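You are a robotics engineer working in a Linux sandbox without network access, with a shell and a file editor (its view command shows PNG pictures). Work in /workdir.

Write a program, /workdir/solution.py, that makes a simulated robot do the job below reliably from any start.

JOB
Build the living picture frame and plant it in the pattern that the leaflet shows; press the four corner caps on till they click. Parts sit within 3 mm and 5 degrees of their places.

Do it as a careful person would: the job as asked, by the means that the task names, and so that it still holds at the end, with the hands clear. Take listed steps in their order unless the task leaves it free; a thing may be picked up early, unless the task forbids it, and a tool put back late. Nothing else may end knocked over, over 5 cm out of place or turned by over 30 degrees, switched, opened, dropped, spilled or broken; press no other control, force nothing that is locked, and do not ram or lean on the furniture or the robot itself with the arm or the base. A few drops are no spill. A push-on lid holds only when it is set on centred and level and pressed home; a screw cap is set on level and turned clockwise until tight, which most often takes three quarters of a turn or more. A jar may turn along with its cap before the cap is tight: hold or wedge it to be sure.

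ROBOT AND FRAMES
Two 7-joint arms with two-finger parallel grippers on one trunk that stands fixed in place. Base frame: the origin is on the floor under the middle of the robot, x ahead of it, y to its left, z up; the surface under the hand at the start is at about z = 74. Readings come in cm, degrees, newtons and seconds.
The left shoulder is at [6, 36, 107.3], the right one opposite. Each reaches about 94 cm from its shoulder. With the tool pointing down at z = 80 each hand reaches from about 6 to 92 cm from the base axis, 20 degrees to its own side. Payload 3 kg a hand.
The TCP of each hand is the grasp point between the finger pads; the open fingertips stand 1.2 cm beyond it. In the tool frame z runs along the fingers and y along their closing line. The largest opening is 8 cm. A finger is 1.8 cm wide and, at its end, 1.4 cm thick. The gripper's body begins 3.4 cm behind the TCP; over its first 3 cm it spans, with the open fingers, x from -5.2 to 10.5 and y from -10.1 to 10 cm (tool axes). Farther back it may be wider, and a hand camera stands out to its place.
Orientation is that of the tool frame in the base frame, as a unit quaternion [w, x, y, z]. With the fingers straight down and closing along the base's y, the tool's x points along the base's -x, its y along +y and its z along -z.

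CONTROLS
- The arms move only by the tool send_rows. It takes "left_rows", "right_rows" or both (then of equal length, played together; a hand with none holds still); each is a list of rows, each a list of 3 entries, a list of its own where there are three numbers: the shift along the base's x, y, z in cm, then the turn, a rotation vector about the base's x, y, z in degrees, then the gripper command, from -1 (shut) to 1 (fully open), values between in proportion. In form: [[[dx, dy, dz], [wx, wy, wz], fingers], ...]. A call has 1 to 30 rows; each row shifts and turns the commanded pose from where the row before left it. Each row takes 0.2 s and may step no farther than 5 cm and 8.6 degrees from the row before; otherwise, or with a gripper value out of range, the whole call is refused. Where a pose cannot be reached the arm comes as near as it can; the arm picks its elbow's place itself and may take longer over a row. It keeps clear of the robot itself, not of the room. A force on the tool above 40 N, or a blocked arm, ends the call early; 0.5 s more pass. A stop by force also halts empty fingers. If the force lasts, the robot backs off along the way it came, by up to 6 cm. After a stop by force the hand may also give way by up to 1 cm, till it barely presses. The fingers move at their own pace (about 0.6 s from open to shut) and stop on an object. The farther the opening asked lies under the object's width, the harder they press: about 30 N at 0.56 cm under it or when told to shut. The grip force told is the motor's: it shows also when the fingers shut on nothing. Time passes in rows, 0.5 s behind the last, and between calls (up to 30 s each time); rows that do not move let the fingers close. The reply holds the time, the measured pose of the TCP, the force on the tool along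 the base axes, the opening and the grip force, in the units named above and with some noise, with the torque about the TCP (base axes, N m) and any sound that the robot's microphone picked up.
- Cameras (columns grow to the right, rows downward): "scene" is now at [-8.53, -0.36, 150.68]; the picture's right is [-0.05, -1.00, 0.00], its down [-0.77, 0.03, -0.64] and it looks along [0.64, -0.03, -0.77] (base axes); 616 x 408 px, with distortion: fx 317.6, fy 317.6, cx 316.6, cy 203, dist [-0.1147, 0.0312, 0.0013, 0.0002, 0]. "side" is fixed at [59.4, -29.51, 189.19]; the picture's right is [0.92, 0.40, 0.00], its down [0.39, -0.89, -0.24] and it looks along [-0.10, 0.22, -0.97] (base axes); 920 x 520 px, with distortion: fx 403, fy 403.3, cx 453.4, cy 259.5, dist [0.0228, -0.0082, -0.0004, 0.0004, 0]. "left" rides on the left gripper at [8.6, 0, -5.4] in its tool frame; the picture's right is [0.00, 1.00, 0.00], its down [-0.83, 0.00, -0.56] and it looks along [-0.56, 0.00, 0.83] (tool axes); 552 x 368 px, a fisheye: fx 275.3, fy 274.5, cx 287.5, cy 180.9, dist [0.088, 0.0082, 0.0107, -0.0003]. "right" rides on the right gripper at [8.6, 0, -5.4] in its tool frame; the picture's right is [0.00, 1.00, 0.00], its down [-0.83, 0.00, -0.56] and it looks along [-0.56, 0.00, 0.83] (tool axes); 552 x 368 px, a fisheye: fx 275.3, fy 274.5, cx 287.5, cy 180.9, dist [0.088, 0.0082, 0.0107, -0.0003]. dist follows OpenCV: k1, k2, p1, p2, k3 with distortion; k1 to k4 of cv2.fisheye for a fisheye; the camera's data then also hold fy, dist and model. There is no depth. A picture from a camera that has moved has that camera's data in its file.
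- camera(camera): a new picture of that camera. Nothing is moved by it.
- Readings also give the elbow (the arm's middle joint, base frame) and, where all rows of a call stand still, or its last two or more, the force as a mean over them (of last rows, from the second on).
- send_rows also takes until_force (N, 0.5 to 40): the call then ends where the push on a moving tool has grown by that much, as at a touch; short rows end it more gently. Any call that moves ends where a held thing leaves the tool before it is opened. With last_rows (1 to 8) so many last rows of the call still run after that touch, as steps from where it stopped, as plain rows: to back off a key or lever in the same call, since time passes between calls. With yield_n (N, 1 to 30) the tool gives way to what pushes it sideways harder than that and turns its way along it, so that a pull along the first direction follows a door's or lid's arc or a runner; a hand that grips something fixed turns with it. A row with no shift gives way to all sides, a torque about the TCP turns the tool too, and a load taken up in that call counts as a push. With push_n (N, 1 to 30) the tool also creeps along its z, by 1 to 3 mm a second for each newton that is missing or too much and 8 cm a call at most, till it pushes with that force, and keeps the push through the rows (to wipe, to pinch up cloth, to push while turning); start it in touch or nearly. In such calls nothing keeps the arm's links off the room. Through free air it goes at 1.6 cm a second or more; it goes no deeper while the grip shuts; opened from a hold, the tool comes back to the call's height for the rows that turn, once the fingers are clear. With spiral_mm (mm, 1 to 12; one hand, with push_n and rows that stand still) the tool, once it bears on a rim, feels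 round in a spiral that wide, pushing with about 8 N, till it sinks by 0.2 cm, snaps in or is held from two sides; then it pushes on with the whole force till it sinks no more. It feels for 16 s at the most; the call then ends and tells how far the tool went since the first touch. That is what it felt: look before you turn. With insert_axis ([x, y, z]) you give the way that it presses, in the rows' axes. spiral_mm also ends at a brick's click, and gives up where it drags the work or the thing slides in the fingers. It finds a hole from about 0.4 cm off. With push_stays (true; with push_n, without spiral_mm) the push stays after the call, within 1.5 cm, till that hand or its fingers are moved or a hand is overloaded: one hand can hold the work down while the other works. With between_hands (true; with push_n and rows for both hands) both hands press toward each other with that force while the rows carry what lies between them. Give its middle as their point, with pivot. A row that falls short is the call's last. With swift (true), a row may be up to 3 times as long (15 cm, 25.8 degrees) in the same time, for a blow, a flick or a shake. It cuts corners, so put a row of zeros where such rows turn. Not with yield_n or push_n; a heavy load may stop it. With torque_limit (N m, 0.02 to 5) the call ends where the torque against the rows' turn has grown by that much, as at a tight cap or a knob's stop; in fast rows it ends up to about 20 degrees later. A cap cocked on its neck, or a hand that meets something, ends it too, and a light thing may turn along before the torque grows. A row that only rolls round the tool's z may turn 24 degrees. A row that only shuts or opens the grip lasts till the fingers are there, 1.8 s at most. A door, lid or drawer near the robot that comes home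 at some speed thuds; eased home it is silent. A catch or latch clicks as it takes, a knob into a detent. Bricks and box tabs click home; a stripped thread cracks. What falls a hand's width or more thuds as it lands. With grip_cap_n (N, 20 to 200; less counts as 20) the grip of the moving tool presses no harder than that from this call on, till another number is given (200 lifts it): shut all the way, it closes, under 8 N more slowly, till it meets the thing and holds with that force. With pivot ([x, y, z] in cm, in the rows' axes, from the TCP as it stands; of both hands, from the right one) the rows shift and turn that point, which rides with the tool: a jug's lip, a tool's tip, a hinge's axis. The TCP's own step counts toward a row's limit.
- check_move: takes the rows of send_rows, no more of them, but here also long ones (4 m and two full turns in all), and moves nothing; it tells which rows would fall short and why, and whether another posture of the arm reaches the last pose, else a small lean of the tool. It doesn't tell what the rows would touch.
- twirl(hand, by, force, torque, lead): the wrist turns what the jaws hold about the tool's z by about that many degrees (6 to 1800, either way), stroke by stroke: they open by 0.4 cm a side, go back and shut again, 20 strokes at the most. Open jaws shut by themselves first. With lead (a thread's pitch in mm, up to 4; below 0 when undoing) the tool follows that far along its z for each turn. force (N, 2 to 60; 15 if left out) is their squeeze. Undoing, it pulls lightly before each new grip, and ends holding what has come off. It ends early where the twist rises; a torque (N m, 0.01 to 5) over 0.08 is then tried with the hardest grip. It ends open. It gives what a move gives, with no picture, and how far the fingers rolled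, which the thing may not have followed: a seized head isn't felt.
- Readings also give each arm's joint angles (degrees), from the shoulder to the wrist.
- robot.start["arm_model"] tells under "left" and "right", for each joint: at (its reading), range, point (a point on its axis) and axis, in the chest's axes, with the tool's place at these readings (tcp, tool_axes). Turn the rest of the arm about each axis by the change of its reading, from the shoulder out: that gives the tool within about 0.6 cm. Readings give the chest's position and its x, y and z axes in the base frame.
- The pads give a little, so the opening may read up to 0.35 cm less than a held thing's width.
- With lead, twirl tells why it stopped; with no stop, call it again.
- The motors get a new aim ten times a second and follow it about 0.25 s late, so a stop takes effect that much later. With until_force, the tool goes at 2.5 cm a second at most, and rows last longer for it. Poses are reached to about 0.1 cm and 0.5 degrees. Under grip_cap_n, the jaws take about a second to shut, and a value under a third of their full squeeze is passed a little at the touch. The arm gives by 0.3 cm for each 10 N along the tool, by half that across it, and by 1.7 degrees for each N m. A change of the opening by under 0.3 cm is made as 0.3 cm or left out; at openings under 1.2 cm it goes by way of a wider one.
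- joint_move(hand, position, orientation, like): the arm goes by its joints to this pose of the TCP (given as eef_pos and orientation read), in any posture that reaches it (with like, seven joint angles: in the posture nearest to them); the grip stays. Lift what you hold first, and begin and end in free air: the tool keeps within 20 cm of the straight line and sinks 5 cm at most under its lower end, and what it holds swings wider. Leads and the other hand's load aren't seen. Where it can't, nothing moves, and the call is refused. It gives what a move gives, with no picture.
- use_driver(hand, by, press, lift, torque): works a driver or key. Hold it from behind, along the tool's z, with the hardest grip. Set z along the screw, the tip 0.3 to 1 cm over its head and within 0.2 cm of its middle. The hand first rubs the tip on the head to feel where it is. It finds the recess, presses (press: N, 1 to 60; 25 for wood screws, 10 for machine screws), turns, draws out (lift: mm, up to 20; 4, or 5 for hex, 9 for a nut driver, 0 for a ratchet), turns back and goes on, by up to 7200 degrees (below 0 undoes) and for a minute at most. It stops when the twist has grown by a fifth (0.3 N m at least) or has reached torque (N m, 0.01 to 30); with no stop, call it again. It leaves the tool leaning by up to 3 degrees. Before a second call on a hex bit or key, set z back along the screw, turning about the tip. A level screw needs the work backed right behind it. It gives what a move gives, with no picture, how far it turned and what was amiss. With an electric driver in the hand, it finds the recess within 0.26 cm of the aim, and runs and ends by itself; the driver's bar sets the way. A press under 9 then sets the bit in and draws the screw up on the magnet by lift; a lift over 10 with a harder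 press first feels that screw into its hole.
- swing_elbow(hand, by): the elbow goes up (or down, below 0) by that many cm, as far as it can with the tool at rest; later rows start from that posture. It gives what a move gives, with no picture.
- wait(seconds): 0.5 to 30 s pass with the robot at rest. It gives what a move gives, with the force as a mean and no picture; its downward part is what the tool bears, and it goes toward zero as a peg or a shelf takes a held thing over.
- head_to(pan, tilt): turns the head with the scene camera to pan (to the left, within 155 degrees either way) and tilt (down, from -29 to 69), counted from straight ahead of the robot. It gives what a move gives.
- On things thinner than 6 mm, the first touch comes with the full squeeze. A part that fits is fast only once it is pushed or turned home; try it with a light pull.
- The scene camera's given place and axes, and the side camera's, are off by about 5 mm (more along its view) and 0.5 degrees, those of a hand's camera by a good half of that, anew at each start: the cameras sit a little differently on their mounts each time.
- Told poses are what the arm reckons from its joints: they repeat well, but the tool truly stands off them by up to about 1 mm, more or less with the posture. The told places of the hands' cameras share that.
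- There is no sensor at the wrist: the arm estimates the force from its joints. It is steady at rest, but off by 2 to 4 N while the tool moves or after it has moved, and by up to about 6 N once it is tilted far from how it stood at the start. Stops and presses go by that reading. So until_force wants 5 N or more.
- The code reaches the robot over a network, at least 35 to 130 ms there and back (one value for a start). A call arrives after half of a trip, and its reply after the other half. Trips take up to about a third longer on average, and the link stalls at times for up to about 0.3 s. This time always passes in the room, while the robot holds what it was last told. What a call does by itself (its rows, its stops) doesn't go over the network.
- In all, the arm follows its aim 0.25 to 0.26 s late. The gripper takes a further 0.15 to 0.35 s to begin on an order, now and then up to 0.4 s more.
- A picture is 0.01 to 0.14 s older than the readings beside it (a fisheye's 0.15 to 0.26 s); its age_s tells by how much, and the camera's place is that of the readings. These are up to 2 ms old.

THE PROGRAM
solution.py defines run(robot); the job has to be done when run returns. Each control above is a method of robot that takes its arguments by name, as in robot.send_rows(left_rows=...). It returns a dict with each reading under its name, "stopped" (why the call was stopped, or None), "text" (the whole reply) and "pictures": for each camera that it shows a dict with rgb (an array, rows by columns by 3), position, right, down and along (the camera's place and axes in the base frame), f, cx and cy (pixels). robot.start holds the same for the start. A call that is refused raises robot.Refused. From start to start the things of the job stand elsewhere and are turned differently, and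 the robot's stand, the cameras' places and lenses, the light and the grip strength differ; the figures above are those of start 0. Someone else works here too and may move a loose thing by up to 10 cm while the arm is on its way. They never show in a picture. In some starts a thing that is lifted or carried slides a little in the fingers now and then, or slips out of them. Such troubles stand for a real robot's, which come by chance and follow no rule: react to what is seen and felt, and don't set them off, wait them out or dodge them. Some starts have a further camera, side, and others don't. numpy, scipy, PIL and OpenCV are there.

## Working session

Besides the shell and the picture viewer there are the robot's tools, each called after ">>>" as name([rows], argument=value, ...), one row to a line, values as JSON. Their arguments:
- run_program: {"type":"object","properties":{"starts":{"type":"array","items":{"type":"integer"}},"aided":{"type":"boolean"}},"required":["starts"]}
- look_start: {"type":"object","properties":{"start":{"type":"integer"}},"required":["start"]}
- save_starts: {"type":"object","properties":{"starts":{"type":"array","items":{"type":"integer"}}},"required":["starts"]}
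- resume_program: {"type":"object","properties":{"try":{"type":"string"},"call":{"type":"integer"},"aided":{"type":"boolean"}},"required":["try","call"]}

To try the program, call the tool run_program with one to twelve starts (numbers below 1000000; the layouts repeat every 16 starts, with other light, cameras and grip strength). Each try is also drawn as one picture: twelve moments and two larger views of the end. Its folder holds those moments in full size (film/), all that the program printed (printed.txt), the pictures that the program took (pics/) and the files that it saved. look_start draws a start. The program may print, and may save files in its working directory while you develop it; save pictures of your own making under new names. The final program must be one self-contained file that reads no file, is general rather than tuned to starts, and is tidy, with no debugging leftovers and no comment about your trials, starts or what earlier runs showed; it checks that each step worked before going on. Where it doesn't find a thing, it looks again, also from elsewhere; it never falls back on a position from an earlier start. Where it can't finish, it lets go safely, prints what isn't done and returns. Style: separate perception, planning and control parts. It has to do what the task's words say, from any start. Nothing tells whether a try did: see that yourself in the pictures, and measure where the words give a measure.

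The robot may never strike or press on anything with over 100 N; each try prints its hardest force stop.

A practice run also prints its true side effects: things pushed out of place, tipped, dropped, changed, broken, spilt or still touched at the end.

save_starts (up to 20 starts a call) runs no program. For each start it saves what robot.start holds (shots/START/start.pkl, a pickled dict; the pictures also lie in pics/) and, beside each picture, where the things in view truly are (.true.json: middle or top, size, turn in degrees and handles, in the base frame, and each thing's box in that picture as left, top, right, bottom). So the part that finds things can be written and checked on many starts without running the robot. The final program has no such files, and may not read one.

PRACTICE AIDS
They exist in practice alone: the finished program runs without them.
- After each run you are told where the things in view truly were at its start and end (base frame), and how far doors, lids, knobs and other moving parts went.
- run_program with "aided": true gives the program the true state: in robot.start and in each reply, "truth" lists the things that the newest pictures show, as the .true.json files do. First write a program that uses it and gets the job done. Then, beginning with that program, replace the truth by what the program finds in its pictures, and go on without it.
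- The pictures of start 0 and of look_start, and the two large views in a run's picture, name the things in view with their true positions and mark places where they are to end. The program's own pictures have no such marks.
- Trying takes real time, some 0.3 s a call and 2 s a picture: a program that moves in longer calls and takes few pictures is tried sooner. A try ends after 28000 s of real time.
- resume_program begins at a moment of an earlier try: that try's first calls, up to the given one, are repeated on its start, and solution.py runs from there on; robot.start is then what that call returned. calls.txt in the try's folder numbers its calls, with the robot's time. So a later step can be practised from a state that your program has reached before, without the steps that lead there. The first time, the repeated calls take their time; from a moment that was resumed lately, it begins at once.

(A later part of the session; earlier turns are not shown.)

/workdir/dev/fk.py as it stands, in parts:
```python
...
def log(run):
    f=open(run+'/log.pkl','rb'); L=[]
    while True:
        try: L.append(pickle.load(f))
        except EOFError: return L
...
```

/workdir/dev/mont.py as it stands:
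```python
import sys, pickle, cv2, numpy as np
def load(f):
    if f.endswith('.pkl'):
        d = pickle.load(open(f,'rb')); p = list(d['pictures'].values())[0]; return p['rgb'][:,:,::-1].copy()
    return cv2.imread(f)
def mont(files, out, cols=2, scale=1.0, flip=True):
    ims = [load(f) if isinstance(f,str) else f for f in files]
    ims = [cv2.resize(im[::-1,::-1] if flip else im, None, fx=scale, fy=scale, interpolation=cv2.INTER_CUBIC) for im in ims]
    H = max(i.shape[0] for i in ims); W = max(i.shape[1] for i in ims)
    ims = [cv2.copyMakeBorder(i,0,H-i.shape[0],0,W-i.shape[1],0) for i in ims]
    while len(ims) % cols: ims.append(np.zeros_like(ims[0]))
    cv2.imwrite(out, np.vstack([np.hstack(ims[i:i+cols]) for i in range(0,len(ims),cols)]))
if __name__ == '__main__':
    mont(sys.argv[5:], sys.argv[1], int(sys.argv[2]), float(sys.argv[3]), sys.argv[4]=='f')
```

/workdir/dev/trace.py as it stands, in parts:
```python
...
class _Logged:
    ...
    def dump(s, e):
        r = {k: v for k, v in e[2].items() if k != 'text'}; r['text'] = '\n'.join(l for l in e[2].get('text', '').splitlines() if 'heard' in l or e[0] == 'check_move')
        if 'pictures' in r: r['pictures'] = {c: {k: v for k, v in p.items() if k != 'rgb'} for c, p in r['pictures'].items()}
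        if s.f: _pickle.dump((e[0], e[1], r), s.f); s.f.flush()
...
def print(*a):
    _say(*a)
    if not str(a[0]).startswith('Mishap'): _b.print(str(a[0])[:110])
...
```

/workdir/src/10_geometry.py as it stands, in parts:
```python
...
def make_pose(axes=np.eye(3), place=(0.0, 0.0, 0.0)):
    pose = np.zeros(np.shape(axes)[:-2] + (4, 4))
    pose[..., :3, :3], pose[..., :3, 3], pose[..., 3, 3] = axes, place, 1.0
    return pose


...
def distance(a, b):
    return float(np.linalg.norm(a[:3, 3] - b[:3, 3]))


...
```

```bash
cd /workdir && cat src/45_find.py; cat dev/trace.py dev/lg.py dev/fk.py dev/tr.sh dev/t8.py; ls dev
```

```text
# ======================================================================
# Perception: finding the parts
# ======================================================================

VOXEL = 0.4
FOUND = 0.55                      # the least support for a part that is taken as found
SURE = 0.68                       # and for one that no other kind of part could account for
LOOSE = (1, 1, 1, 12, 12, 12)     # spreads of a part's pose: in any attitude,
RESTING = (1, 1, 0.05, 0.3, 0.3, 8)  # and flat on the ground


@dataclass(eq=False)
class Part:
    kind: Kind
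    pose: np.ndarray
    plant: str = ""

    @property
    def boxes(self):
        return self.kind.solid.moved(self.pose)

    @property
    def place(self):
        return self.pose[:3, 3]

    @property
    def tilt(self):
        return angle_between(self.pose[:3, 2], Z)


def boxes_of(parts):
    return Boxes.union(part.boxes for part in parts)


def grounded(bench, kind, poses):
    poses = poses.copy()
    poses[..., 2, 3] = bench.ground(poses[..., :3, 3]) + kind.depth(poses)
    return poses


def laid_flat(bench, kind, pose):
    """The nearest pose that lies flat on the ground."""
    upward = max([*pose[:3, :3].T, *-pose[:3, :3].T], key=lambda axis: axis[2])
    return grounded(bench, kind, turned_in_place(pose, swing(upward, Z)))


def levelled(bench, kind, pose):
    """The pose flat on the ground that this one is close to, or None."""
    flat, points = laid_flat(bench, kind, pose), kind.edges[:, 0]
    return flat if np.linalg.norm(carry(flat, points) - carry(pose, points), axis=1).max() < 0.85 else None


class Hull:
    """A block of space, carved by several views down to where parts may be."""

    def __init__(self, bench, views, low, high):
        self.bench, self.views, self.low = bench, views, np.r_[low, bench.level - 2.4]
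        self.shape = np.ceil(np.r_[np.subtract(high, low), 10.5] / VOXEL).astype(int)
        self.points = (np.indices(self.shape).reshape(3, -1).T * VOXEL + self.low).astype(np.float32)
        self.above = self.points[:, 2] > bench.ground(self.points) - VOXEL / 2
        blocks = np.array_split(self.points, 16)
        self.lookups = [np.concatenate([self.pixels_of(view, block) for block in blocks]) for view in views]
        self.seen = sum((lookup >= 0).astype(np.float32) for lookup in self.lookups)

    def pixels_of(self, view, points):
        """The index of the pixel that shows each point, or -1."""
        pixels = view.project(points)
        framed = view.frames(pixels)
        lookup = np.where(framed, np.round(pixels) @ (1, view.rgb.shape[1]), 0).astype(np.int32)
        clear = framed & view.unobstructed.ravel()[lookup] & ~self.bench.screen.hide(view.pose[:3, 3], points)
        return np.where(clear, lookup, -1)

    def evidence(self, kind, known):
        """Near 1 where the views show this material unexplained, and below 0 where they see past."""
        alike = boxes_of(part for part in known if part.kind.materials == kind.materials)
        if kind.materials == BOARD.materials:
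            alike += BOARD.body.moved(self.bench.board) + self.bench.stands
        total, explained = np.zeros(len(self.points), np.float32), alike.grown(0.1) + self.bench.screen
        for view, lookup in zip(self.views, self.lookups):
            vote = view.material(*kind.materials) * ~view.silhouette(explained) - 2 * view.material(*BACKGROUND)
            total += np.append(vote, 0).astype(np.float32)[lookup]
        return np.clip(total / np.maximum(self.seen, 2), -1, 1) * self.above

    def rate(self, evidence, kind, poses):
        """How well the evidence fills the part's body at each pose and ends round it."""
        points, weights = probes(kind)
        cells = np.clip(np.round((carry(poses, points) - self.low) / VOXEL).astype(int), 0, self.shape - 1)
        values = evidence.reshape(self.shape)[cells[..., 0], cells[..., 1], cells[..., 2]]
        return np.where(weights > 0, values, np.maximum(values, 0)) @ weights

    def propose(self, kind, known, random):
        """A few distinct poses that suit the evidence."""
        evidence = self.evidence(kind, known)
        seeds = np.flatnonzero(evidence > 0.3)
        seeds = seeds[~boxes_of(known).grown(0.3).contain(self.points[seeds])]
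        if not len(seeds):
            return []
        count, odds = int(1500 * kind.half[0]), evidence[seeds].astype(float) ** 3
        places = self.points[random.choice(seeds, count, p=odds / odds.sum())]
        rest = random.integers(len(kind.rests), size=count)
        poses = turned_in_place(make_pose(kind.rests[rest, :3, :3], places), turn(Z, random.uniform(0, 360, count)))
        poses[count // 5:] = grounded(self.bench, kind, poses[count // 5:])
        rating = np.concatenate([self.rate(evidence, kind, block) for block in np.array_split(poses, count // 1000)])
        proposals = []
        for _ in range(12):
            best = rating.argmax()
            proposals.append(self.improve(evidence, kind, poses[best], random))
            near = np.linalg.norm(poses[:, :3, 3] - poses[best, :3, 3], axis=1) < 1.0 + 0.15 * kind.half[0]
            rating[near & (rest == rest[best])] = -np.inf
        proposals.sort(key=lambda entry: -entry[0])
        return [pose for value, pose in proposals[:6] if value > max(0.1, proposals[0][0] - 0.3)]

    def improve(self, evidence, kind, pose, random):
        reach = np.r_[0.3 + 0.06 * kind.half[0], 0.35, 0.35, 4, 20 / (2 + kind.half[0]), 40 / (2 + kind.half[0])]
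        for scale in np.geomspace(1.3, 0.3, 8):
            steps = random.normal(size=(80, 6)) * reach * scale * (random.random((80, 6)) < 0.6)
            steps[0] = 0
            trials = pose @ small_motion(steps)
            rating = self.rate(evidence, kind, trials)
            pose = trials[rating.argmax()]
        return rating.max(), pose


@cache
def probes(kind):
    """Points in and just round a part's body, weighted for and against."""
    points = np.random.default_rng(0).uniform(-1, 1, (4000, 3)) * (kind.half + 1.0)
    count = int(30 + 5 * kind.half[0])
    inside = points[kind.body.grown(-0.15).contain(points)][:count]
    around = points[kind.body.grown(1.0).contain(points) & ~kind.solid.grown(0.35).contain(points)][:count]
    return np.r_[inside, around], np.r_[np.full(len(inside), 1 / len(inside)), np.full(len(around), -0.7 / len(around))]


def best_views(kind, pose, views, blockers):
    """The views that show most of a part, and largest."""
    points = carry(pose, kind.edges[::5, 0])
    merit = np.array([view.shows(points, blockers).mean() / distance(view.pose, pose) for view in views])
    return [views[index] for index in np.argsort(-merit)[:5] if merit[index] > 0.25 * merit.max()]


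def refine(bench, kind, guess, views, blockers):
    """The support and the pose of a part near the guess; flat on the ground where the pictures allow that."""
    pose = fit_pose(kind, guess, views, LOOSE, (8, 5, 4), (3, 2), blockers)
    score, flat = support(kind, pose, views, blockers), levelled(bench, kind, pose)
    if flat is not None:
        flat = fit_pose(kind, flat, views, RESTING, (), (3, 2, 1.5), blockers)
        flat_score = support(kind, flat, views, blockers) + 0.04
        if flat_score > score:
            return flat_score, flat
    return score, pose


def look_alikes(bench, kind, pose):
    """Other poses at about the same place, which a fit cannot reach by small steps."""
    if kind.is_slat:
        lift = shift(0, 0, (pose - grounded(bench, kind, pose))[2, 3])
        rolled = [lift @ grounded(bench, kind, pose @ turn(X, angle)) for angle in (90, 180, 270)]
        return rolled + [pose @ shift(along, 0, 0) for along in (-0.8, 0.8)]
    upright = make_pose(place=pose[:3, 3])
    turned = [upright @ turn(Z, yaw) for yaw in range(0, 360 // kind.symmetry, 30)] + [pose @ turn(X, 180)]
    return [grounded(bench, kind, pose) for pose in turned]


def find_part(hull, kind, known, least, random):
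    """One more part of this kind beyond the known ones, with at least this support; or None."""
    bench, others, fits = hull.bench, boxes_of(known), []
    for guess in hull.propose(kind, known, random):
        blockers = (others + bench.screen).near(guess[:3, 3], 25)
        if views := best_views(kind, guess, hull.views, blockers):
            score, pose = refine(bench, kind, guess, views, blockers)
            if kind.body.clearance(others, pose[None])[0] > -0.4:
                fits.append((score, pose, views, blockers))
    if not fits:
        return None
    score, pose, views, blockers = max(fits, key=lambda fit: fit[0])
    rivals = [refine(bench, kind, guess, views, blockers) for guess in look_alikes(bench, kind, pose)]
    score, pose = max([(score, pose), *rivals], key=lambda fit: fit[0])
    return Part(kind, right_way_up(kind, pose, views)) if score > least else None


def right_way_up(kind, pose, views):
    """A standing cap has much the same outline either way up; the dark hole in its foot tells which it is."""
    if kind is not CAP or abs(pose[2, 2]) < 0.8:
        return pose
    upright = pose if pose[2, 2] > 0 else pose @ turn(X, 180)
    return upright @ turn(X, 180 * (hole_contrast(upright, views) < 0.6))


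def hole_contrast(upright, views):
    """The brightness in the middle of a cap's upper end, over that of the ring round it."""
    middle, ring = (np.array([sample(view.sharp, view.project(carry(upright, circle(radius, 0, 0, 0.74)))).mean(1)
                              for view in views]) for radius in (0.1, 0.6))
    return np.median(middle.mean(1) / np.percentile(ring, 25, axis=1))


def leaf_colour(plug, views, blockers):
    points = carry(plug.pose, np.concatenate([circle(0.8, 0, 0, z, 8) for z in (3.0, 3.6)]))
    colours = [sample(view.colours(), view.project(points[view.shows(points, blockers)]))
               for view in best_views(PLUG, plug.pose, views, blockers)]
    return np.median(np.concatenate([[(*GREY, 0)], *colours]), axis=0)


def soil_share(plug, views, blockers):
    """How much of the rim of a plug's top looks like soil."""
    points, hidden = carry(plug.pose, rounded_square(1.95, 0.5, 1.5)), blockers + PLUG.crown.moved(plug.pose)
    shares = np.concatenate([sample(view.material("soil"), view.project(points[view.shows(points, hidden)]))
                             for view in views])
    return shares.sum() / max(len(shares), 3)
# ---- development tracer (never part of the final file)
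import pickle as _pickle, time as _time, resource as _resource, traceback as _traceback
np.set_printoptions(precision=2, suppress=True, linewidth=200)
class _Logged:
    def __init__(s, robot):
        s.r, s.start, s.Refused, s.n, s.pics, s.t, s.truth = robot, robot.start, robot.Refused, 0, 0, 0.0, None
        s.f = open('log.pkl', 'wb') if 'REPLAY' not in globals() else None
        s.dump(('start', {}, robot.start))
    def dump(s, e):
        r = {k: v for k, v in e[2].items() if k != 'text'}; r['text'] = '\n'.join(l for l in e[2].get('text', '').splitlines() if 'heard' in l or e[0] == 'check_move')
        if 'pictures' in r: r['pictures'] = {c: {k: v for k, v in p.items() if k != 'rgb'} for c, p in r['pictures'].items()}
        if s.f: _pickle.dump((e[0], e[1], r), s.f); s.f.flush()
    def __getattr__(s, name):
        def call(**kw):
            r = getattr(s.r, name)(**kw); s.n += 1; s.pics += name == 'camera'; s.t = r.get('time', s.t)
            if name == 'camera': s.truth = r.get('truth')
            s.dump((name, kw, r))
            if 'spiral_mm' in kw: _say('  spiral', r.get('stopped'), [l for l in r['text'].splitlines() if not l.startswith(('left_', 'right_', 'chest', 'head', 'time'))])
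            heard = [l for l in r.get('text', '').splitlines() if 'heard' in l]
            if heard or (r.get('stopped') and 'as much as was asked' not in r['stopped']): _say('!!', heard, r.get('stopped'))
            return r
        return call
_R = None; _J = None
import builtins as _b, sys as _sys
_out = open('trace.txt', 'w') if 'REPLAY' not in globals() else _sys.stdout
def _say(*a): _b.print('[%d p%d %.0fs]' % (_R.n, _R.pics, _R.t), *a, file=_out, flush=True)
def print(*a):
    _say(*a)
    if not str(a[0]).startswith('Mishap'): _b.print(str(a[0])[:110])
def _six(p): return np.r_[p[:3, 3], rotation_vector(p)]
class _P(_pickle.Pickler):
    def persistent_id(s, o):
        if isinstance(o, type) and o in (Scene, Bench, Part, Slot, Boxes): return ('class', o.__name__)
        if isinstance(o, Kind): return ('kind', o.name)
        if isinstance(o, View): return ('view', o.pic, o.args, o.eye.correction.tolist(), o.eye.mat_colour.tolist())
_snaps = open('snaps.pkl', 'wb')
def _keep(name, *a):
    import io; b = io.BytesIO(); _P(b).dump(a); _pickle.dump((name, _R.n, _R.pics, b.getvalue()), _snaps); _snaps.flush()
def _wrap(owner, name, before=None, after=None):
    get, put = (owner.get, owner.__setitem__) if isinstance(owner, dict) else (lambda n: getattr(owner, n), lambda n, v: setattr(owner, n, v))
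    f = get(name)
    def g(*a, **k):
        t = _time.process_time(); b = before(*a, **k) if before else None
        r = f(*a, **k)
        if after: after(r, b, _time.process_time() - t, *a, **k)
        return r
    put(name, g)
def _leg(l, part):
    a, b, r = l.tool_at(part), l.goal @ l.grasp, l.arm.reach
    return f'{l.arm.name[0]} c{l.cost:.1f} o{l.opening:.1f} k{l.skew:.0f} g{l.grasp[:3,3].round(1).tolist()} yaw {r.yaw_and_roll(a)[0]:.0f}>{r.yaw_and_roll(b)[0]:.0f} tilt {angle_between(a[:3,2],-Z):.0f}>{angle_between(b[:3,2],-Z):.0f}'
def _part(p): return f'{p.plant} {p.kind.name} {p.place.round(1).tolist()} t{p.tilt:.0f}'.strip()
_G = globals()
_wrap(_G, 'calibrate_on_board', after=lambda r, b, t, g, v, **k: _say('cal', None if r is None else _six(r), _six(v[0].eye.correction), len(v)))
_wrap(_G, 'measure_mat', after=lambda r, *a: _say('mat', r))
_wrap(_G, 'read_pattern', after=lambda r, *a: _say('pattern', r))
def _plan(r): return [None] if r is None else [_part(r.part), '->', r.slot, *([_leg(l, r.part) for l in r.legs] if isinstance(r, Transfer) else ['PRESS'])]
_wrap(_G, 'plan_next', after=lambda r, b, t, *a: _say('PLAN %.1fs' % t, *_plan(r)))
_wrap(_G, 'plan_next', lambda s, arms: _keep('plan', s))
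def _tag(v, b, t, a): v.pic, v.args = _R.pics, (a.pose[:3, 3].tolist(), a.width)
_wrap(Arm, 'look', after=_tag)
for _n in ('search', 'track', 'track_held', 'board_in', 'board_among', 'examine', 'stranger_near'): _wrap(Scene, _n, lambda *a, _n=_n: _keep(_n, *a))
_wrap(Scene, 'board_among', after=lambda r, b, t, s, v, bd: _say('  among %.1fs' % t, None if r is None else _six(inverse(bd) @ r)[[0, 1, 5]]))
_wrap(_G, 'soil_share', after=lambda r, *a: _say('  soil %.2f' % r))
_wrap(Scene, 'search', lambda s, *a: list(s.parts), lambda r, b, t, s, *a: _say('search %.1fs' % t, 'dropped', [_part(p) for p in b if p not in s.parts], 'new', [_part(p) for p in s.parts if p not in b], 'missing', [k.name for k in KINDS if s.missing(k)], 'MB', _resource.getrusage(0).ru_maxrss // 1024))
_wrap(Scene, 'track', lambda s, p, *a: p.pose, lambda r, b, t, s, p, v, *a: _say('  track', r, _six(inverse(b) @ p.pose), 'sup %.2f' % support(p.kind, p.pose, [v], s.blockers(p), True)))
_wrap(Scene, 'track_held', lambda s, p, *a: p.pose, lambda r, b, t, s, p, v: _say('  held', _six(inverse(v.tool) @ p.pose @ inverse(b) @ v.tool), 'sup %.2f' % support(p.kind, p.pose, [v], expected=True)))
_wrap(Scene, 'board_in', after=lambda r, b, t, s, v, bd, u=Boxes(): _say('  board', None if r is None else _six(inverse(bd) @ r)[[0, 1, 5]], '%.2f' % support(s.assembly, bd if r is None else r, v, u + boxes_of(p for p in s.parts if p in s.loose or not p.kind.is_slat).grown(.25), True), _six(inverse(s.bench.site) @ s.bench.board)[[0, 1, 5]]))
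_wrap(Scene, 'examine', after=lambda r, b, t, s, slot, p, v, bd: _say('  examine', r, len(v), (p.pose - bd @ slot.pose)[:3, 3], np.array(slot.misfit(bd, p.pose))))
_wrap(Arm, 'take_hold', after=lambda r, b, t, a, p, w: _say('  hold %.2f' % a.width))
_wrap(Hands, 'line_up', after=lambda r, b, t, h, a, *x: _say('  lined', (a.load.pose - r)[:2, 3], rotation_vector(a.load.pose @ inverse(r))))
_wrap(Hands, 'lower_into', after=lambda r, b, t, h, a, g, *x, **k: _say('  rise %.2f' % a.rise_over(g), (a.load.pose - g)[:2, 3], 'F', a.force))
_wrap(Arm, 'unwind', after=lambda r, b, t, a, g: _say('  unwind', a.name, a.wound))
_wrap(Hands, 'touch_board', after=lambda r, *a: _say('touch', r))
_run = run
def run(robot):
    global _R
    _R = _Logged(robot)
    try:
        _run(_R)
        if 'truth' in robot.start: _R.camera(camera='scene')
    except Exception as e:
        _say(_traceback.format_exc()); _b.print('CRASH', repr(e)[:150])
    finally: _say('END cpu %.0f' % _time.process_time(), 'MB', _resource.getrusage(0).ru_maxrss // 1024)
_wrap(_G, 'hole_contrast', after=lambda r, *a: _say('  hole %.2f' % r))
import sys; sys.path.insert(0,'/workdir/dev')
import pickle, glob, numpy as np
from scipy.spatial.transform import Rotation
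np.set_printoptions(precision=2, suppress=True, linewidth=200)
run=glob.glob(f'/workdir/runs/{sys.argv[1]}')[-1]; a,b=int(sys.argv[2]),int(sys.argv[3]); h=sys.argv[4] if len(sys.argv)>4 else 'right'
f=open(run+'/log.pkl','rb'); L=[]
while True:
    try: L.append(pickle.load(f))
    except EOFError: break
for n in range(a,min(b+1,len(L))):
    name,kw,r=L[n]
    if h+'_eef_pos' not in r: print(n,name); continue
    rows=kw.get(h+'_rows'); s=np.sum([x[0] for x in rows],0) if rows else ''
    R=Rotation.from_quat(np.roll(r[h+'_orientation'],-1))*Rotation.from_euler('y',180,degrees=True).inv()
    extra=(np.array(r[h+'_joint angles']).round(), np.array(r[h+'_elbow']).round()) if len(sys.argv)>5 else ('F',np.array(r[h+'_ft_force']),'w',r[h+'_grip_width'])
    print(n,name[:4],'%.1f'%r['time'],s,np.array(r[h+'_eef_pos']),R.as_rotvec(degrees=True).round(1),*extra,(r.get('stopped') or '')[:20],r.get('text','')[:20])
import pickle, numpy as np, glob, sys
from scipy.spatial.transform import Rotation as R
np.set_printoptions(precision=1, suppress=True, linewidth=200)
def log(run):
    f=open(run+'/log.pkl','rb'); L=[]
    while True:
        try: L.append(pickle.load(f))
        except EOFError: return L
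def fk(start,h,q):
    m=start['arm_model'][h]; T=np.eye(4); T[:3,3]=start['chest position']; P=[];A=[]
    for p,a,d in zip(m['point'],m['axis'],np.array(q)-m['at']):
        P.append(T[:3,:3]@p+T[:3,3]); A.append(T[:3,:3]@a)
        M=np.eye(4); M[:3,:3]=R.from_rotvec(np.array(a)/np.linalg.norm(a)*d,degrees=True).as_matrix(); M[:3,3]=p-M[:3,:3]@p; T=T@M
    return np.array(P),np.array(A),T[:3,:3]@m['tcp']+T[:3,3]
if __name__=='__main__':
    L=log('/workdir/runs/015_start14')
    for n in (166,169,173,184,185,187):
        P,A,t=fk(L[0][2],'right',L[n][2]['right_joint angles']); print(n,'elbow',P[3],A[3],'wrist',P[4],A[5].round(2).tolist(),'j7',P[6],t)
#!/bin/bash
# usage: tr.sh run from_call to_call [width]
awk -v a=$2 -v b=$3 '{n=substr($1,2)+0; if(n>=a&&n<=b) print}' /workdir/runs/$1/trace.txt | sed -e 's/of the board//; s/the commanded pose.*//; s/  */ /g; s/-0\. /0 /g; s/0\. /0 /g; s/ p\([0-9]*\) [0-9]*s\]/ p\1]/' | cut -c1-${4:-150}
from env import *
class A:
    def __init__(s,n,y): s.name=n; s.reach=Reach((6,y,107.3))
arms=[A('left',36),A('right',-36)]
PAT=['purple','blue','gold','green','green','gold','blue','purple']
CAPS={1:[(7.5,-44.2),(13.8,-23.6),(-4.6,-43.3),(11.9,-38)],2:[(-.6,-32.1),(-4.3,-16),(4.6,-29.4),(-19.6,-44)],3:[(21,-30.6),(2.7,-40),(2.4,-46.3),(-13.9,-44)],5:[(18.8,-28.3),(8.9,-44.9),(12.35,-12.1),(5.7,-41.2)],
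 9:[(19.2,-35.9),(15.7,-30),(18.5,-46.4),(-19.9,-45.95)],11:[(20.5,-42.4),(15.6,-38.4),(4.95,-16.3),(-22.2,-43)],14:[(19.4,-35.9),(16.9,-41.1),(-16,-46.06,90),(11.2,-15)],15:[(8.5,-38.6),(3.8,-37.8),(4.8,-44.5),(-8.8,-43.4)]}
def make(s):
    B=true_board(s); bench=Bench(B); bench.mat=(-21,34.5,-45,45); sc=Scene(bench); sc.adopt(PAT)
    for k,p,n,t in true_parts(s):
        if t and k is SHORT_SIDE and t<45: p=raised(p,.2)
        elif t: p=grounded(bench,k,p@turn(X,90)) if t==90 else raised(p,.2)
        sc.parts.append(Part(k,p,{'purple':'purple','blue':'blue','golden':'gold','houseleek':'green'}.get(n.split()[0],'')))
        if 'divider' in n: bench.add_stand(sc.parts[-1])
    for c in CAPS.get(s,[(-20,-28),(-19.5,-34),(-19.5,-39),(-19.5,-43)]): sc.parts.append(Part(CAP,grounded(bench,CAP,B@shift(c[0],c[1],0)@turn(Z,0)@turn(X,c[2] if len(c)>2 else 0))))
    return sc
def desc(leg,part):
    a,b=leg.tool_at(part),leg.goal@leg.grasp; r=leg.arm.reach
    return f'{leg.arm.name[0]} c{leg.cost:.1f} o{leg.opening:.1f} k{leg.skew:.0f} g{leg.grasp[:3,3].round(1).tolist()} yaw {r.yaw_and_roll(a)[0]:.0f}>{r.yaw_and_roll(b)[0]:.0f} tilt {angle_between(a[:3,2],-Z):.0f}>{angle_between(b[:3,2],-Z):.0f}'
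if __name__=='__main__':
  pass
  for s in [int(a) for a in sys.argv[2:]] or range(16):
    sc=make(s); T=time.time(); n=0
    while todo:=sc.open_slots:
            t=time.time(); p=plan_next(sc,arms); n+=1
            if p is None or n>30: print(s,'STUCK',todo[0],'%.1fs'%(time.time()-t)); break
            odd=not p.slot or len(p.legs)>1 or p.legs[0].cost>5
            if odd or sys.argv[1]=='v': print(s,str(p.slot).replace(' of the board','') if p.slot else 'stage '+p.part.kind.name+str(p.legs[-1].goal[:2,3]),*[desc(l,p.part) for l in p.legs],'%.1fs'%(time.time()-t))
            if p.slot: sc.seat(p.slot,p.part); p.slot.clicked=True
            else: p.part.pose=laid_flat(sc.bench,p.part.kind,p.legs[-1].goal)
    print(s,'moves',n,'%.1fs'%(time.time()-T))
ba2.pkl
ba_cam.pkl
ba_tool.pkl
blk.py
build.py
c1.py
c2.py
c3.py
c4.py
cal.pkl
chk1.py
chk2.py
chk3.py
chk4.py
chk5.py
chk6.py
cmd.py
cmd2.py
colours.pkl
ed.py
elb.py
env.py
ex1.py
ex2.py
ex3.py
ex4.py
ex5.py
ex6.py
ex7.py
exlib.py
fk.py
judge.py
lg.py
meas.py
mont.py
plugerr.py
plughist.py
pv.py
replay.py
slides.py
t1.py
t10.py
t11.py
t12.py
t13.py
t14.py
t15.py
t2.py
t3.py
t4.py
t5.py
t6.py
t7.py
t8.py
t9.py
tr.sh
trace.py
```

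```bash
cd /workdir && python3 dev/lg.py 020_start45 405 440 right j | cut -c1-170; dev/tr.sh 020_start45 400 445
```

```text
405 wait 606.9  [54.44 -5.24 85.52] [-0.  -0.3  0.5] [ 60.  26. -28. 122.  20.  36.  18.] [ 19. -20. 132.]  
406 camera
407 send 608.9 [-0.11 -0.01 -1.31] [54.37 -5.2  84.18] [-0.   0.2  0.5] [ 59.  28. -26. 121.  21.  36.  18.] [ 20. -20. 132.]  
408 send 609.9 [-0.04 -0.05 -0.37] [54.28 -5.27 83.85] [-0.   0.3  0.5] [ 59.  28. -26. 122.  21.  35.  17.] [ 20. -19. 132.]  
409 send 611.1 [ 0.02  0.01 -0.44] [54.34 -5.26 83.41] [-0.3  0.6  0.5] [ 59.  29. -26. 121.  21.  35.  18.] [ 20. -19. 131.]  
410 send 612.0 [-0.    0.   -0.35] [54.33 -5.26 83.06] [-0.3  0.6  0.5] [ 60.  30. -27. 121.  23.  35.  16.] [ 20. -19. 131.]  
411 send 616.0 [ 0.    0.   -4.86] [54.35 -5.21 78.78] [-0.3  0.5  0.5] [ 57.  35. -23. 120.  26.  31.  14.] [ 22. -17. 129.] stopped in row 17 (r 
412 send 616.7 [0.   0.   0.25] [54.31 -5.24 78.99] [-0.3  0.6  0.5] [ 57.  34. -23. 120.  26.  31.  14.] [ 22. -18. 129.]  
413 wait 617.9  [54.33 -5.24 79.01] [-0.3  0.6  0.5] [ 57.  34. -23. 120.  26.  31.  14.] [ 22. -18. 129.]  
414 camera
415 send 619.3 [0. 0. 0.] [54.33 -5.24 79.  ] [-0.3  0.6  0.5] [ 57.  34. -23. 120.  26.  31.  14.] [ 22. -18. 129.]  
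416 wait 620.4  [54.33 -5.25 79.  ] [-0.3  0.6  0.5] [ 57.  34. -23. 120.  26.  31.  14.] [ 22. -18. 129.]  
417 send 622.1 [0.  0.  6.5] [54.32 -5.26 85.52] [-0.3  0.5  0.5] [ 60.  26. -28. 121.  20.  37.  18.] [ 19. -20. 132.]  
418 wait 623.3  [54.31 -5.25 85.51] [-0.3  0.6  0.5] [ 60.  26. -28. 121.  20.  37.  18.] [ 19. -20. 132.]  
419 camera
420 send 628.1 [-17.31 -32.75  17.63] [ 41.14 -29.83  98.52] [-0.  -0.2  0.3] [ 42. -32. -34. 159. -23.  50.  27.] [  1. -47. 138.] stopped in row 13 (r 
421 send 629.2  [ 41.12 -29.8   98.53] [-0.  -0.2  0.3] [ 42. -32. -34. 159. -23.  50.  27.] [  1. -47. 138.]  
422 send 630.3 [0. 0. 0.] [ 41.12 -29.8   98.53] [-0.  -0.2  0.3] [ 42. -32. -34. 159. -23.  50.  27.] [  1. -47. 138.]  
423 send 631.9 [-4.12 -8.2   4.61] [ 40.24 -31.52  99.43] [-0.1 -0.2  0.3] [ 40. -36. -34. 160. -24.  53.  26.] [ -1. -48. 137.] stopped in row 3 (ri 
424 send 632.9  [ 40.23 -31.5   99.43] [-0.1 -0.2  0.3] [ 40. -36. -34. 160. -24.  53.  26.] [ -1. -48. 137.]  
425 send 633.8 [0. 0. 0.] [ 40.21 -31.49  99.44] [-0.1 -0.1  0.3] [ 40. -36. -34. 160. -24.  53.  26.] [ -1. -48. 137.]  
426 send 636.0 [-3.21 -6.51  3.7 ] [ 40.07 -31.78  99.57] [-0.3  0.   0.3] [ 36. -35. -31. 160. -22.  53.  24.] [ -2. -47. 137.] stopped in row 2 (ri 
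427 send 636.9  [ 40.07 -31.76  99.57] [-0.3  0.   0.3] [ 36. -35. -31. 160. -22.  53.  24.] [ -2. -47. 137.]  
428 send 637.9 [0. 0. 0.] [ 40.07 -31.76  99.57] [-0.3  0.   0.3] [ 36. -35. -31. 160. -22.  53.  24.] [ -2. -47. 137.]  
429 send 639.6 [-3.07 -6.24  3.57] [ 38.99 -33.79 100.68] [-0.3  0.   0.3] [ 33. -40. -31. 161. -23.  57.  22.] [ -4. -48. 136.] stopped in row 4 (ri 
430 send 640.5  [ 39.01 -33.8  100.71] [-0.3  0.   0.3] [ 33. -40. -31. 161. -23.  57.  22.] [ -4. -48. 136.]  
431 send 641.7 [0. 0. 0.] [ 39.   -33.79 100.72] [-0.3  0.   0.3] [ 33. -40. -31. 161. -23.  57.  22.] [ -4. -48. 136.]  
432 send 643.9 [-2.   -4.21  2.42] [ 38.8  -34.23 100.84] [-0.5  0.1  0.5] [ 30. -39. -27. 161. -21.  57.  19.] [ -5. -46. 136.] stopped in row 2 (ri 
433 send 645.0  [ 38.81 -34.2  100.86] [-0.5  0.   0.5] [ 30. -39. -27. 161. -21.  57.  19.] [ -5. -46. 136.]  
434 send 646.2 [0. 0. 0.] [ 38.81 -34.2  100.86] [-0.6  0.1  0.5] [ 30. -39. -27. 161. -21.  57.  19.] [ -5. -46. 136.]  
435 send 647.8 [-1.81 -3.8   2.28] [ 36.92 -38.01 103.09] [ 0.1 -0.1  0. ] [ 25. -47. -28. 162. -23.  63.  15.] [ -9. -47. 134.]  
436 send 650.6  [ 36.95 -37.98 103.09] [-0.  -0.1  0.1] [ 25. -47. -28. 162. -23.  63.  15.] [ -9. -47. 134.]  
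437 wait 651.8  [ 36.94 -37.97 103.09] [-0.   0.   0.1] [ 25. -47. -28. 162. -23.  63.  15.] [ -9. -47. 134.]  
438 camera
439 send 652.6  [ 36.93 -37.96 103.1 ] [-0.  -0.1  0.1] [ 25. -47. -28. 162. -23.  63.  15.] [ -9. -47. 134.]  
440 send 655.6  [ 36.93 -37.97 103.09] [-0.  -0.1  0.1] [ 25. -47. -28. 162. -23.  63.  15.] [ -9. -47. 134.]  
[401 p64] hold 0.76
[406 p65] held [-0.04 0.01 0 0 -0.48 -0.15] sup 0.77
[406 p65] board [-0.05 0.02 -0.02] 0.74 [0.25 0.04 0.22]
[410 p65] lined [ 0 -0.02] [-0.27 0.15 0.08]
[411 p65] rise 0.08 [0.02 0.03] F [-1.5 -0.4 -0.5]
[414 p66] held [-0.91 0.01 0.2 -0.02 2.64 -0.1 ] sup 0.53
[419 p67] board [-0.02 0.02 0 ] 0.78 [0.2 0.06 0.2 ]
[419 p67] examine True 1 [0 -0.02 0 ] [0.02 0.2 ]
[419 p67] PLAN 0.5s purple plug [53.3, 23.7, 76.5] t0 -> purple plug at x 2.9, y 8.7 l c0.8 o6.7 k0 g[0.0, -0.0, 1.8] yaw 29>0 tilt 0>0
[420 p67] !! [] stopped in row 13 (right hand): the arm was blocked; 
[420 p67] Mishap: the right arm did not get through: stopped in row 13 (right hand): the arm was blocked; 
[422 p67] PLAN 0.5s purple plug [53.3, 23.7, 76.5] t0 -> purple plug at x 2.9, y 8.7 l c0.8 o6.7 k0 g[-0.0, -0.0, 1.8] yaw -61>0 tilt 0>0
[423 p67] !! [] stopped in row 3 (right hand): the arm was blocked; 
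[423 p67] Mishap: the right arm did not get through: stopped in row 3 (right hand): the arm was blocked; 
[425 p67] PLAN 0.5s purple plug [51.6, 47.2, 76.1] t12 -> purple plug at x 2.9, y 8.7 l c1.2 o6.7 k0 g[0.0, 0.0, 1.8] yaw 95>0 tilt 12>0
[426 p67] !! [] stopped in row 2 (right hand): the arm was blocked (forearm on something outside); 
[426 p67] Mishap: the right arm did not get through: stopped in row 2 (right hand): the arm was blocked (forearm on something outside); 
[428 p67] PLAN 0.5s purple plug [51.6, 47.2, 76.1] t12 -> purple plug at x 2.9, y 8.7 l c1.4 o6.7 k0 g[0.0, 0.3, 1.8] yaw -85>0 tilt 2>10
[429 p67] !! [] stopped in row 4 (right hand): the arm was blocked; 
[429 p67] Mishap: the right arm did not get through: stopped in row 4 (right hand): the arm was blocked; 
[431 p67] PLAN 0.5s purple plug [53.3, 23.7, 76.5] t0 -> purple plug at x 2.9, y 8.7 l c1.7 o6.7 k0 g[-0.0, 0.0, 1.8] yaw -151>0 tilt 0>0
[432 p67] !! [] stopped in row 2 (right hand): the arm was blocked (forearm on something outside); 
[432 p67] Mishap: the right arm did not get through: stopped in row 2 (right hand): the arm was blocked (forearm on something outside); 
[434 p67] PLAN 0.5s purple plug [53.3, 23.7, 76.5] t0 -> purple plug at x 2.9, y 8.7 l c2.5 o6.7 k0 g[-0.3, 0.0, 1.8] yaw 29>0 tilt 10>10
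[438 p68] track True [ 0 0 0.01 -0.01 -0.01 -0.08] sup 0.84
[443 p68] hold 4.51
```

```bash
cd /workdir && python3 dev/lg.py 020_start46 156 192 right j | cut -c1-170; dev/tr.sh 020_start46 150 195
```

```text
156 send 259.2 [0. 0. 0.] [64.84 12.89 79.32] [  0.  -10.8  -0.1] [ 41.  56.   0.  76. -11.  40.  49.] [ 29. -16. 118.]  
157 wait 260.4  [64.85 12.87 79.32] [  0.  -10.8  -0.1] [ 41.  56.   0.  76. -11.  40.  49.] [ 29. -16. 118.]  
158 send 262.2 [0.  0.  6.5] [64.79 12.82 85.84] [  0.  -10.8  -0.1] [ 40.  49.   0.  78. -10.  45.  48.] [ 28. -17. 122.]  
159 wait 263.5  [64.79 12.83 85.83] [  0.  -10.8  -0.1] [ 40.  49.   0.  78. -10.  45.  48.] [ 28. -17. 122.]  
160 camera
161 send 266.2  [64.79 12.82 85.83] [  0.  -10.8  -0.1] [ 40.  49.   0.  78. -10.  45.  48.] [ 28. -17. 122.]  
162 send 268.6  [64.79 12.83 85.83] [  0.  -10.8  -0.1] [ 40.  49.   0.  78. -10.  45.  48.] [ 28. -17. 122.]  
163 send 275.2 [  4.85 -60.    -3.  ] [ 69.69 -47.22  82.83] [-0.   0.   9.6] [-11.  36.   1. 105.  -1.  39. -19.] [ 31. -41. 128.]  
164 wait 276.4  [ 69.69 -47.18  82.85] [-0.   0.   9.6] [-11.  36.   1. 105.  -1.  39. -19.] [ 31. -41. 128.]  
165 camera
166 send 277.5 [-0.06 -0.   -0.84] [ 69.66 -47.19  82.03] [-0.   0.   9.1] [-11.  37.   1. 105.  -1.  38. -19.] [ 31. -41. 128.]  
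167 send 280.5 [-0.03  0.   -5.12] [ 69.65 -47.16  76.91] [-0.   0.   9.1] [-11.  43.   1. 103.  -1.  34. -19.] [ 33. -41. 125.]  
168 send 282.0 [-0.02 -0.03 -0.6 ] [ 69.63 -47.19  76.28] [-0.   0.   9.1] [-11.  44.   1. 103.  -1.  33. -18.] [ 33. -41. 125.]  
169 send 283.8 [0. 0. 0.] [ 69.6  -47.19  76.26] [-0.   0.   9.1] [-11.  44.   1. 103.  -1.  33. -18.] [ 33. -41. 125.]  
170 wait 285.0  [ 69.6  -47.19  76.26] [-0.   0.   9.1] [-11.  44.   1. 103.  -1.  33. -19.] [ 33. -41. 125.]  
171 send 286.7 [0.  0.  1.8] [ 69.55 -47.17  78.09] [-0.   0.   9.1] [-11.  41.   1. 104.  -1.  35. -19.] [ 33. -41. 126.]  
172 send 288.5 [0.   0.   7.09] [ 69.54 -47.16  85.23] [-0.   0.   9.1] [-11.  33.   1. 106.  -1.  41. -19.] [ 30. -40. 129.]  
173 send 293.6 [-19.08  49.51   6.79] [50.44  2.37 92.  ] [-21.6 -52.7 126.1] [   2.   26.   45.  141.   24.  -29. -125.] [ 25. -30. 133.]  
174 wait 294.8  [50.45  2.37 91.99] [-21.5 -52.7 126.2] [   1.   26.   45.  141.   24.  -29. -125.] [ 25. -30. 133.]  
175 camera
176 send 299.8  [50.45  2.41 91.95] [-21.5 -52.7 126.2] [   2.   26.   45.  141.   24.  -29. -125.] [ 25. -30. 133.]  
177 wait 301.1  [50.45  2.41 91.95] [-21.5 -52.7 126.2] [   2.   26.   45.  141.   24.  -29. -125.] [ 25. -30. 133.]  
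178 camera
179 send 302.2  [50.44  2.43 91.96] [-21.5 -52.7 126.2] [   2.   26.   45.  141.   24.  -29. -125.] [ 25. -30. 133.]  
180 send 305.2  [50.43  2.41 91.97] [-21.5 -52.7 126.2] [   2.   26.   45.  141.   24.  -29. -125.] [ 25. -30. 133.]  
181 send 306.6  [50.44  2.41 91.97] [-21.5 -52.7 126.2] [   2.   26.   45.  141.   24.  -29. -125.] [ 25. -30. 133.]  
182 send 307.9  [50.43  2.42 91.96] [-21.6 -52.7 126.1] [   2.   26.   45.  141.   24.  -29. -125.] [ 25. -30. 133.]  
183 wait 309.1  [50.44  2.42 91.96] [-21.6 -52.7 126.1] [   2.   26.   45.  141.   24.  -29. -125.] [ 25. -30. 133.]  
184 send 310.2 [0. 0. 0.] [50.44  2.42 91.97] [-21.6 -52.7 126.1] [   2.   26.   45.  141.   24.  -29. -125.] [ 25. -30. 133.]  
185 send 312.0 [-3.26 -3.27  4.58] [47.22 -0.89 96.51] [-21.7 -52.8 126.5] [ -19.   13.   63.  152.   16.  -24. -114.] [ 19. -33. 137.]  
186 send 314.4 [  0.78 -25.11   9.66] [ 47.62 -17.45 102.88] [-21.7 -52.6 127.1] [-112.   29.  129.  166.   -6.   -6. -117.] [  8. -49. 137.] stopped in row 9 (ri 
187 send 315.6 [0. 0. 0.] [ 47.62 -17.48 102.91] [-21.8 -52.4 127.2] [-113.   29.  129.  166.   -6.   -6. -117.] [  8. -49. 137.]  
188 send 316.6 [ 0.38 -8.52  3.26] [ 47.5  -17.53 102.79] [-21.7 -52.1 127.9] [-113.   29.  129.  166.   -7.   -6. -118.] [  8. -48. 137.] stopped in row 2 (ri 
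189 send 317.9 [0. 0. 0.] [ 47.52 -17.53 102.77] [-21.7 -52.1 127.9] [-112.   29.  128.  166.   -7.   -6. -118.] [  8. -49. 137.]  
190 send 319.5 [ 0.48 -8.47  3.4 ] [ 47.57 -16.51 102.69] [-21.6 -52.1 127.8] [-111.   28.  129.  165.   -6.   -7. -116.] [  8. -48. 138.] stopped in row 2 (ri 
191 send 320.4 [0. 0. 0.] [ 47.56 -16.5  102.69] [-21.7 -52.1 127.9] [-111.   28.  129.  165.   -6.   -7. -116.] [  8. -48. 138.]  
192 send 321.5 [ 0.44 -9.5   3.48] [ 47.57 -17.37 103.03] [-21.8 -52.  128.1] [-113.   29.  130.  165.   -7.   -5. -117.] [  8. -48. 138.] stopped in row 3 (ri 
[150 p31] rise 2.38 [0 0.03] F [-0.9 0.7 0.1]
[152 p32] held [-0.02 0 0.01 0 -0.17 -0.07] sup 0.67
[154 p32] rise 0.01 [0.07 0.15] F [-1.5 -3.5 0.2]
[160 p33] board [ 0.03 0.03 -0.05] 0.90 [-0.06 -0.07 0.02]
[160 p33] examine True 1 [ 0.08 0.03 0 ] [0.08 0.23]
[160 p33] PLAN 1.5s short side [65.5, -47.8, 75.1] t90 -> short side at x 0.0, y -12.3 r c13.9 o6.2 k0 g[-1.4, 1.3, 0.0] yaw 9>135 tilt 0>45 l c0.0 o4
[160 p33] Mishap: there is no free way for the right hand.
[161 p33] PLAN 1.5s short side [65.5, -47.8, 75.1] t90 -> short side at x 0.0, y -12.3 r c15.9 o6.2 k0 g[-1.4, 1.3, 0.0] yaw 9>135 tilt 0>45 l c0.0 o4
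[161 p33] Mishap: there is no free way for the right hand.
[162 p33] PLAN 1.5s short side [65.5, -47.8, 75.1] t90 -> short side at x 0.0, y -12.3 r c17.8 o6.2 k0 g[4.2, 1.2, 0.0] yaw 9>135 tilt 0>45 l c0.0 o4.
[165 p34] track True [0 -0.02 0.01 -0.01 -0.04 0.04] sup 0.96
[170 p34] hold 3.92
[175 p35] held [-0.02 0 -0.03 0.05 0.13 -0.25] sup 0.86
[178 p36] track True [ 0.06 -0.04 0.15 -0.21 -0.11 0.13] sup 0.85
[183 p36] hold 1.96
[186 p36] !! [] stopped in row 9 (right hand): the arm was blocked (forearm on something outside); 
[186 p36] Mishap: the right arm did not get through: stopped in row 9 (right hand): the arm was blocked (forearm on something outside); 
[188 p36] !! [] stopped in row 2 (right hand): the arm was blocked (forearm on something outside); 
[188 p36] Mishap: the right arm did not get through: stopped in row 2 (right hand): the arm was blocked (forearm on something outside); 
[190 p36] !! [] stopped in row 2 (right hand): the arm was blocked (forearm on something outside); 
[190 p36] Mishap: the right arm did not get through: stopped in row 2 (right hand): the arm was blocked (forearm on something outside); 
[192 p36] !! [] stopped in row 3 (right hand): the arm was blocked (forearm on something outside); 
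[192 p36] Mishap: the right arm did not get through: stopped in row 3 (right hand): the arm was blocked (forearm on something outside); 
[194 p36] !! [] stopped in row 2 (right hand): the arm was blocked (forearm on something outside); 
[194 p36] Mishap: the right arm did not get through: stopped in row 2 (right hand): the arm was blocked (forearm on something outside); 
```

```bash
cd /workdir && cat dev/env.py | head -60; cat dev/ex7.py; cat > dev/k1.py <<'EOF'
from env import *
import glob
from fk import log
D=[]
for run in sorted(glob.glob('/workdir/runs/*')):
    try: L=log(run)
    except Exception as e: continue
    for h,sy in (('left',36),('right',-36)):
        last=None
        for n,(name,kw,r) in enumerate(L):
            if h+'_eef_pos' not in r: continue
            p=make_pose(Rotation.from_quat(np.roll(r[h+'_orientation'],-1)).as_matrix(),r[h+'_eef_pos'])
            if last is not None and distance(p,last)<1.5: continue
            last=p; D.append((run[-11:],n,h,p,np.array(r[h+'_joint angles']),np.array(r[h+'_elbow']),np.array((6,sy,107.3))))
pickle.dump(D,open('/tmp/kin.pkl','wb'))
print(len(D)); print(L[0][2]['arm_model']['right'])
EOF
cd dev && python3 k1.py
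```

```text
import os
os.environ['OMP_NUM_THREADS']='1'; os.environ['OPENBLAS_NUM_THREADS']='1'
import sys, glob, pickle, json, time
sys.path.insert(0,'/workdir/dev')
for _f in sorted(glob.glob('/workdir/src/*.py')): exec(compile(open(_f).read(), _f, 'exec'), globals())
from mont import mont
np.set_printoptions(precision=2, suppress=True, linewidth=190)
def load_view(f, eyes):
    d = pickle.load(open(f,'rb')); h,p = list(d['pictures'].items())[0]
    if h=='scene': return View(p, eyes.setdefault(h,Eye()))
    return View(p, eyes.setdefault(h,Eye()), d['last'][h+'_eef_pos'], d['last'][h+'_grip_width'])
def truth(s): return json.load(open(f'/workdir/shots/{s%16}/pics/000_scene.true.json'))['things']
def true_board(s):
    c=[t for t in truth(s) if t['name']=='long divider'][0]['centre']; return shift(c[0]+15.5,c[1],76.1)
def draw(view, items, scale=2, blockers=None, gamma=0.75):
    im = cv2.resize((255*(view.rgb[:,:,::-1]/255.)**gamma).astype(np.uint8),None,fx=scale,fy=scale,interpolation=cv2.INTER_CUBIC)
    for kind,pose in items:
        t = Trace(kind,pose,view,blockers or Boxes())
        for p,o in zip(t.pixels,t.outline): cv2.circle(im,tuple(np.round((p+.5)*scale-.5).astype(int).tolist()),1,(255,0,255) if o else (255,255,0),-1)
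    return im
def six(p): return np.r_[p[:3,3], rotation_vector(p)]
STARTS=[17,18,19,20,21,25,27,30,31]
def kind_of(name):
    return LONG_SIDE if name=='long frame side' else SHORT_SIDE if name=='short frame side' else LONG_DIVIDER if name=='long divider' else SHORT_DIVIDER if name=='short divider' else PLUG if 'plug' in name else None
def true_parts(s):
    out=[]
    for t in truth(s):
        k=kind_of(t['name'])
        if k is None: continue
        p=shift(t['centre'])@turn(Z,t['yaw'])
        if k is PLUG: p=p@shift(0,0,1.5-t['size'][2]/2)
        out.append((k,p,t['name'],t['tilt']))
    return out
def calibrated(s):
    cal=pickle.load(open('/workdir/dev/cal.pkl','rb')); eyes={'left':Eye(),'right':Eye()}
    eyes['left'].correction=cal[s,'L'][1]; eyes['right'].correction=cal[s,'R'][1]
    eyes['left'].mat_colour=cal[s,'L'][2]; eyes['right'].mat_colour=cal[s,'R'][2]
    return eyes, cal[s,'R'][0]
PAL=dict(mat=(0,90,0),table=(230,230,230),grey=(130,130,130),red=(0,0,255),pale=(0,170,255),soil=(0,0,0),brass=(255,255,0),gold=(0,255,255),green=(100,255,100),blue=(255,80,0),purple=(255,0,200))
def classmap(v): return np.uint8(np.clip(sum(v.material(m)[...,None]*PAL[m] for m in MATERIALS),0,255))
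def DEBUG(*a): pass
def perr(kind,a,b):
    d=inverse(a)@b; ang=min(np.linalg.norm(rotation_vector(d@t)) for t in kind.twins); return np.r_[b[:3,3]-a[:3,3],ang]
def png_view(f, eye, opening):
    d=json.load(open(f[:-3]+'json')); d['rgb']=cv2.imread(f)[:,:,::-1]; v=View(d,eye)
    return View(d,eye,(v.told@inverse(CAMERA_MOUNT))[:3,3],opening)
def crop(view, items, point, half=45, scale=5, blockers=None):
    im=draw(view,items,scale,blockers); c=(view.project(np.asarray(point))*scale).astype(int); h=half*scale
    im=cv2.copyMakeBorder(im,h,h,h,h,0); c=np.clip(c,0,np.array(im.shape[1::-1])-2*h); return im[c[1]:c[1]+2*h,c[0]:c[0]+2*h]
def read_log(run):
    run=run if '/' in run else glob.glob(f'/workdir/runs/{run}*')[-1]
    out=[]; f=open(run+'/log.pkl','rb')
    while True:
        try: out.append(pickle.load(f))
        except EOFError: break
    fs=sorted(glob.glob(run+'/pics/*.png'),key=lambda f:int(os.path.basename(f).split('_')[0])); fs=[f for f in fs if not os.path.basename(f).startswith('000_')]
    for n,(name,kw,r) in enumerate(out):
        for c,p in (r.get('pictures') or {}).items():
            p['file']=run+f'/pics/000_{c}.png' if n==0 else fs.pop(0) if fs else None
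    return out
def _run(robot):
    def things(r): T = r['truth']; return T['things'] if isinstance(T, dict) else T
    plugs = [t for t in things(robot.start) if 'plug' in t['name'] and t['tilt'] < 1]
    arm = Arm(robot, 'left'); right = Arm(robot, 'right')
    def to(a, p): a.follow(a.reach.sweep([a.pose, p]))
    to(right, shift(37, -38, 103) @ POINTING_DOWN)
    done = set()
    def room(t): return min(np.linalg.norm(np.subtract(t['centre'], o['centre'])[:2]) for o in plugs if o is not t)
    for t in sorted(plugs, key=room, reverse=True):
        if t['name'] in done or 'blue' in t['name']: continue
        done.add(t['name'])
        for turned in (0, 90):
            yaw = (t['yaw'] + turned + 70) % 180 - 70; out = []; c = np.array(t['centre'])
            top = shift(c[0], c[1], 74.9 + 1.2) @ tool_attitude(yaw)
            arm.opening = 5.6; to(arm, raised(top, 9))
            for h in (5.3, 5.0, 4.7, 4.3):
                arm.go(raised(top, h), 1.0); arm.set_opening(0.0, grip_cap_n=20); arm.settle(); w = arm.width; arm.set_opening(5.6)
                t = min((o for o in things(robot.camera(camera='left')) if o['name'] == t['name']), key=lambda o: np.linalg.norm(np.subtract(o['centre'], c)))
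                out.append((w, round(float((t['centre'] - c) @ top[:3, 1]), 2), t['yaw']))
            arm.go(raised(top, 9)); _say(t['name'], turned, out)
3304
{'at': [7.34, -23.39, 5.31, 148.91, 2.59, 54.42, 10.69], 'range': [[-164.0, 164.0], [-99.0, 99.0], [-164.0, 164.0], [6.0, 174.0], [-164.0, 164.0], [-33.0, 179.0], [-209.0, 119.0]], 'point': [[6.0, -36.0, 0.0], [6.0, -36.0, 0.0], [-6.44, -37.6, 29.0], [0.94, -35.88, 32.26], [36.27, -28.82, 16.62], [36.27, -28.82, 16.62], [44.92, -27.19, 5.92]], 'axis': [[0.0, 0.0, 1.0], [-0.1277, 0.9918, 0.0], [-0.3937, -0.0507, 0.9178], [-0.2114, 0.9767, -0.0367], [0.7991, 0.1511, -0.5819], [-0.1857, 0.9826, 0.0001], [0.0, 0.0001, -1.0]], 'slides': [False, False, False, False, False, False, False], 'tcp': [44.92, -27.19, -4.08], 'tool_axes': [[-1.0, -0.0002, 0.0], [-0.0002, 1.0, 0.0001], [0.0, 0.0001, -1.0]]}
```

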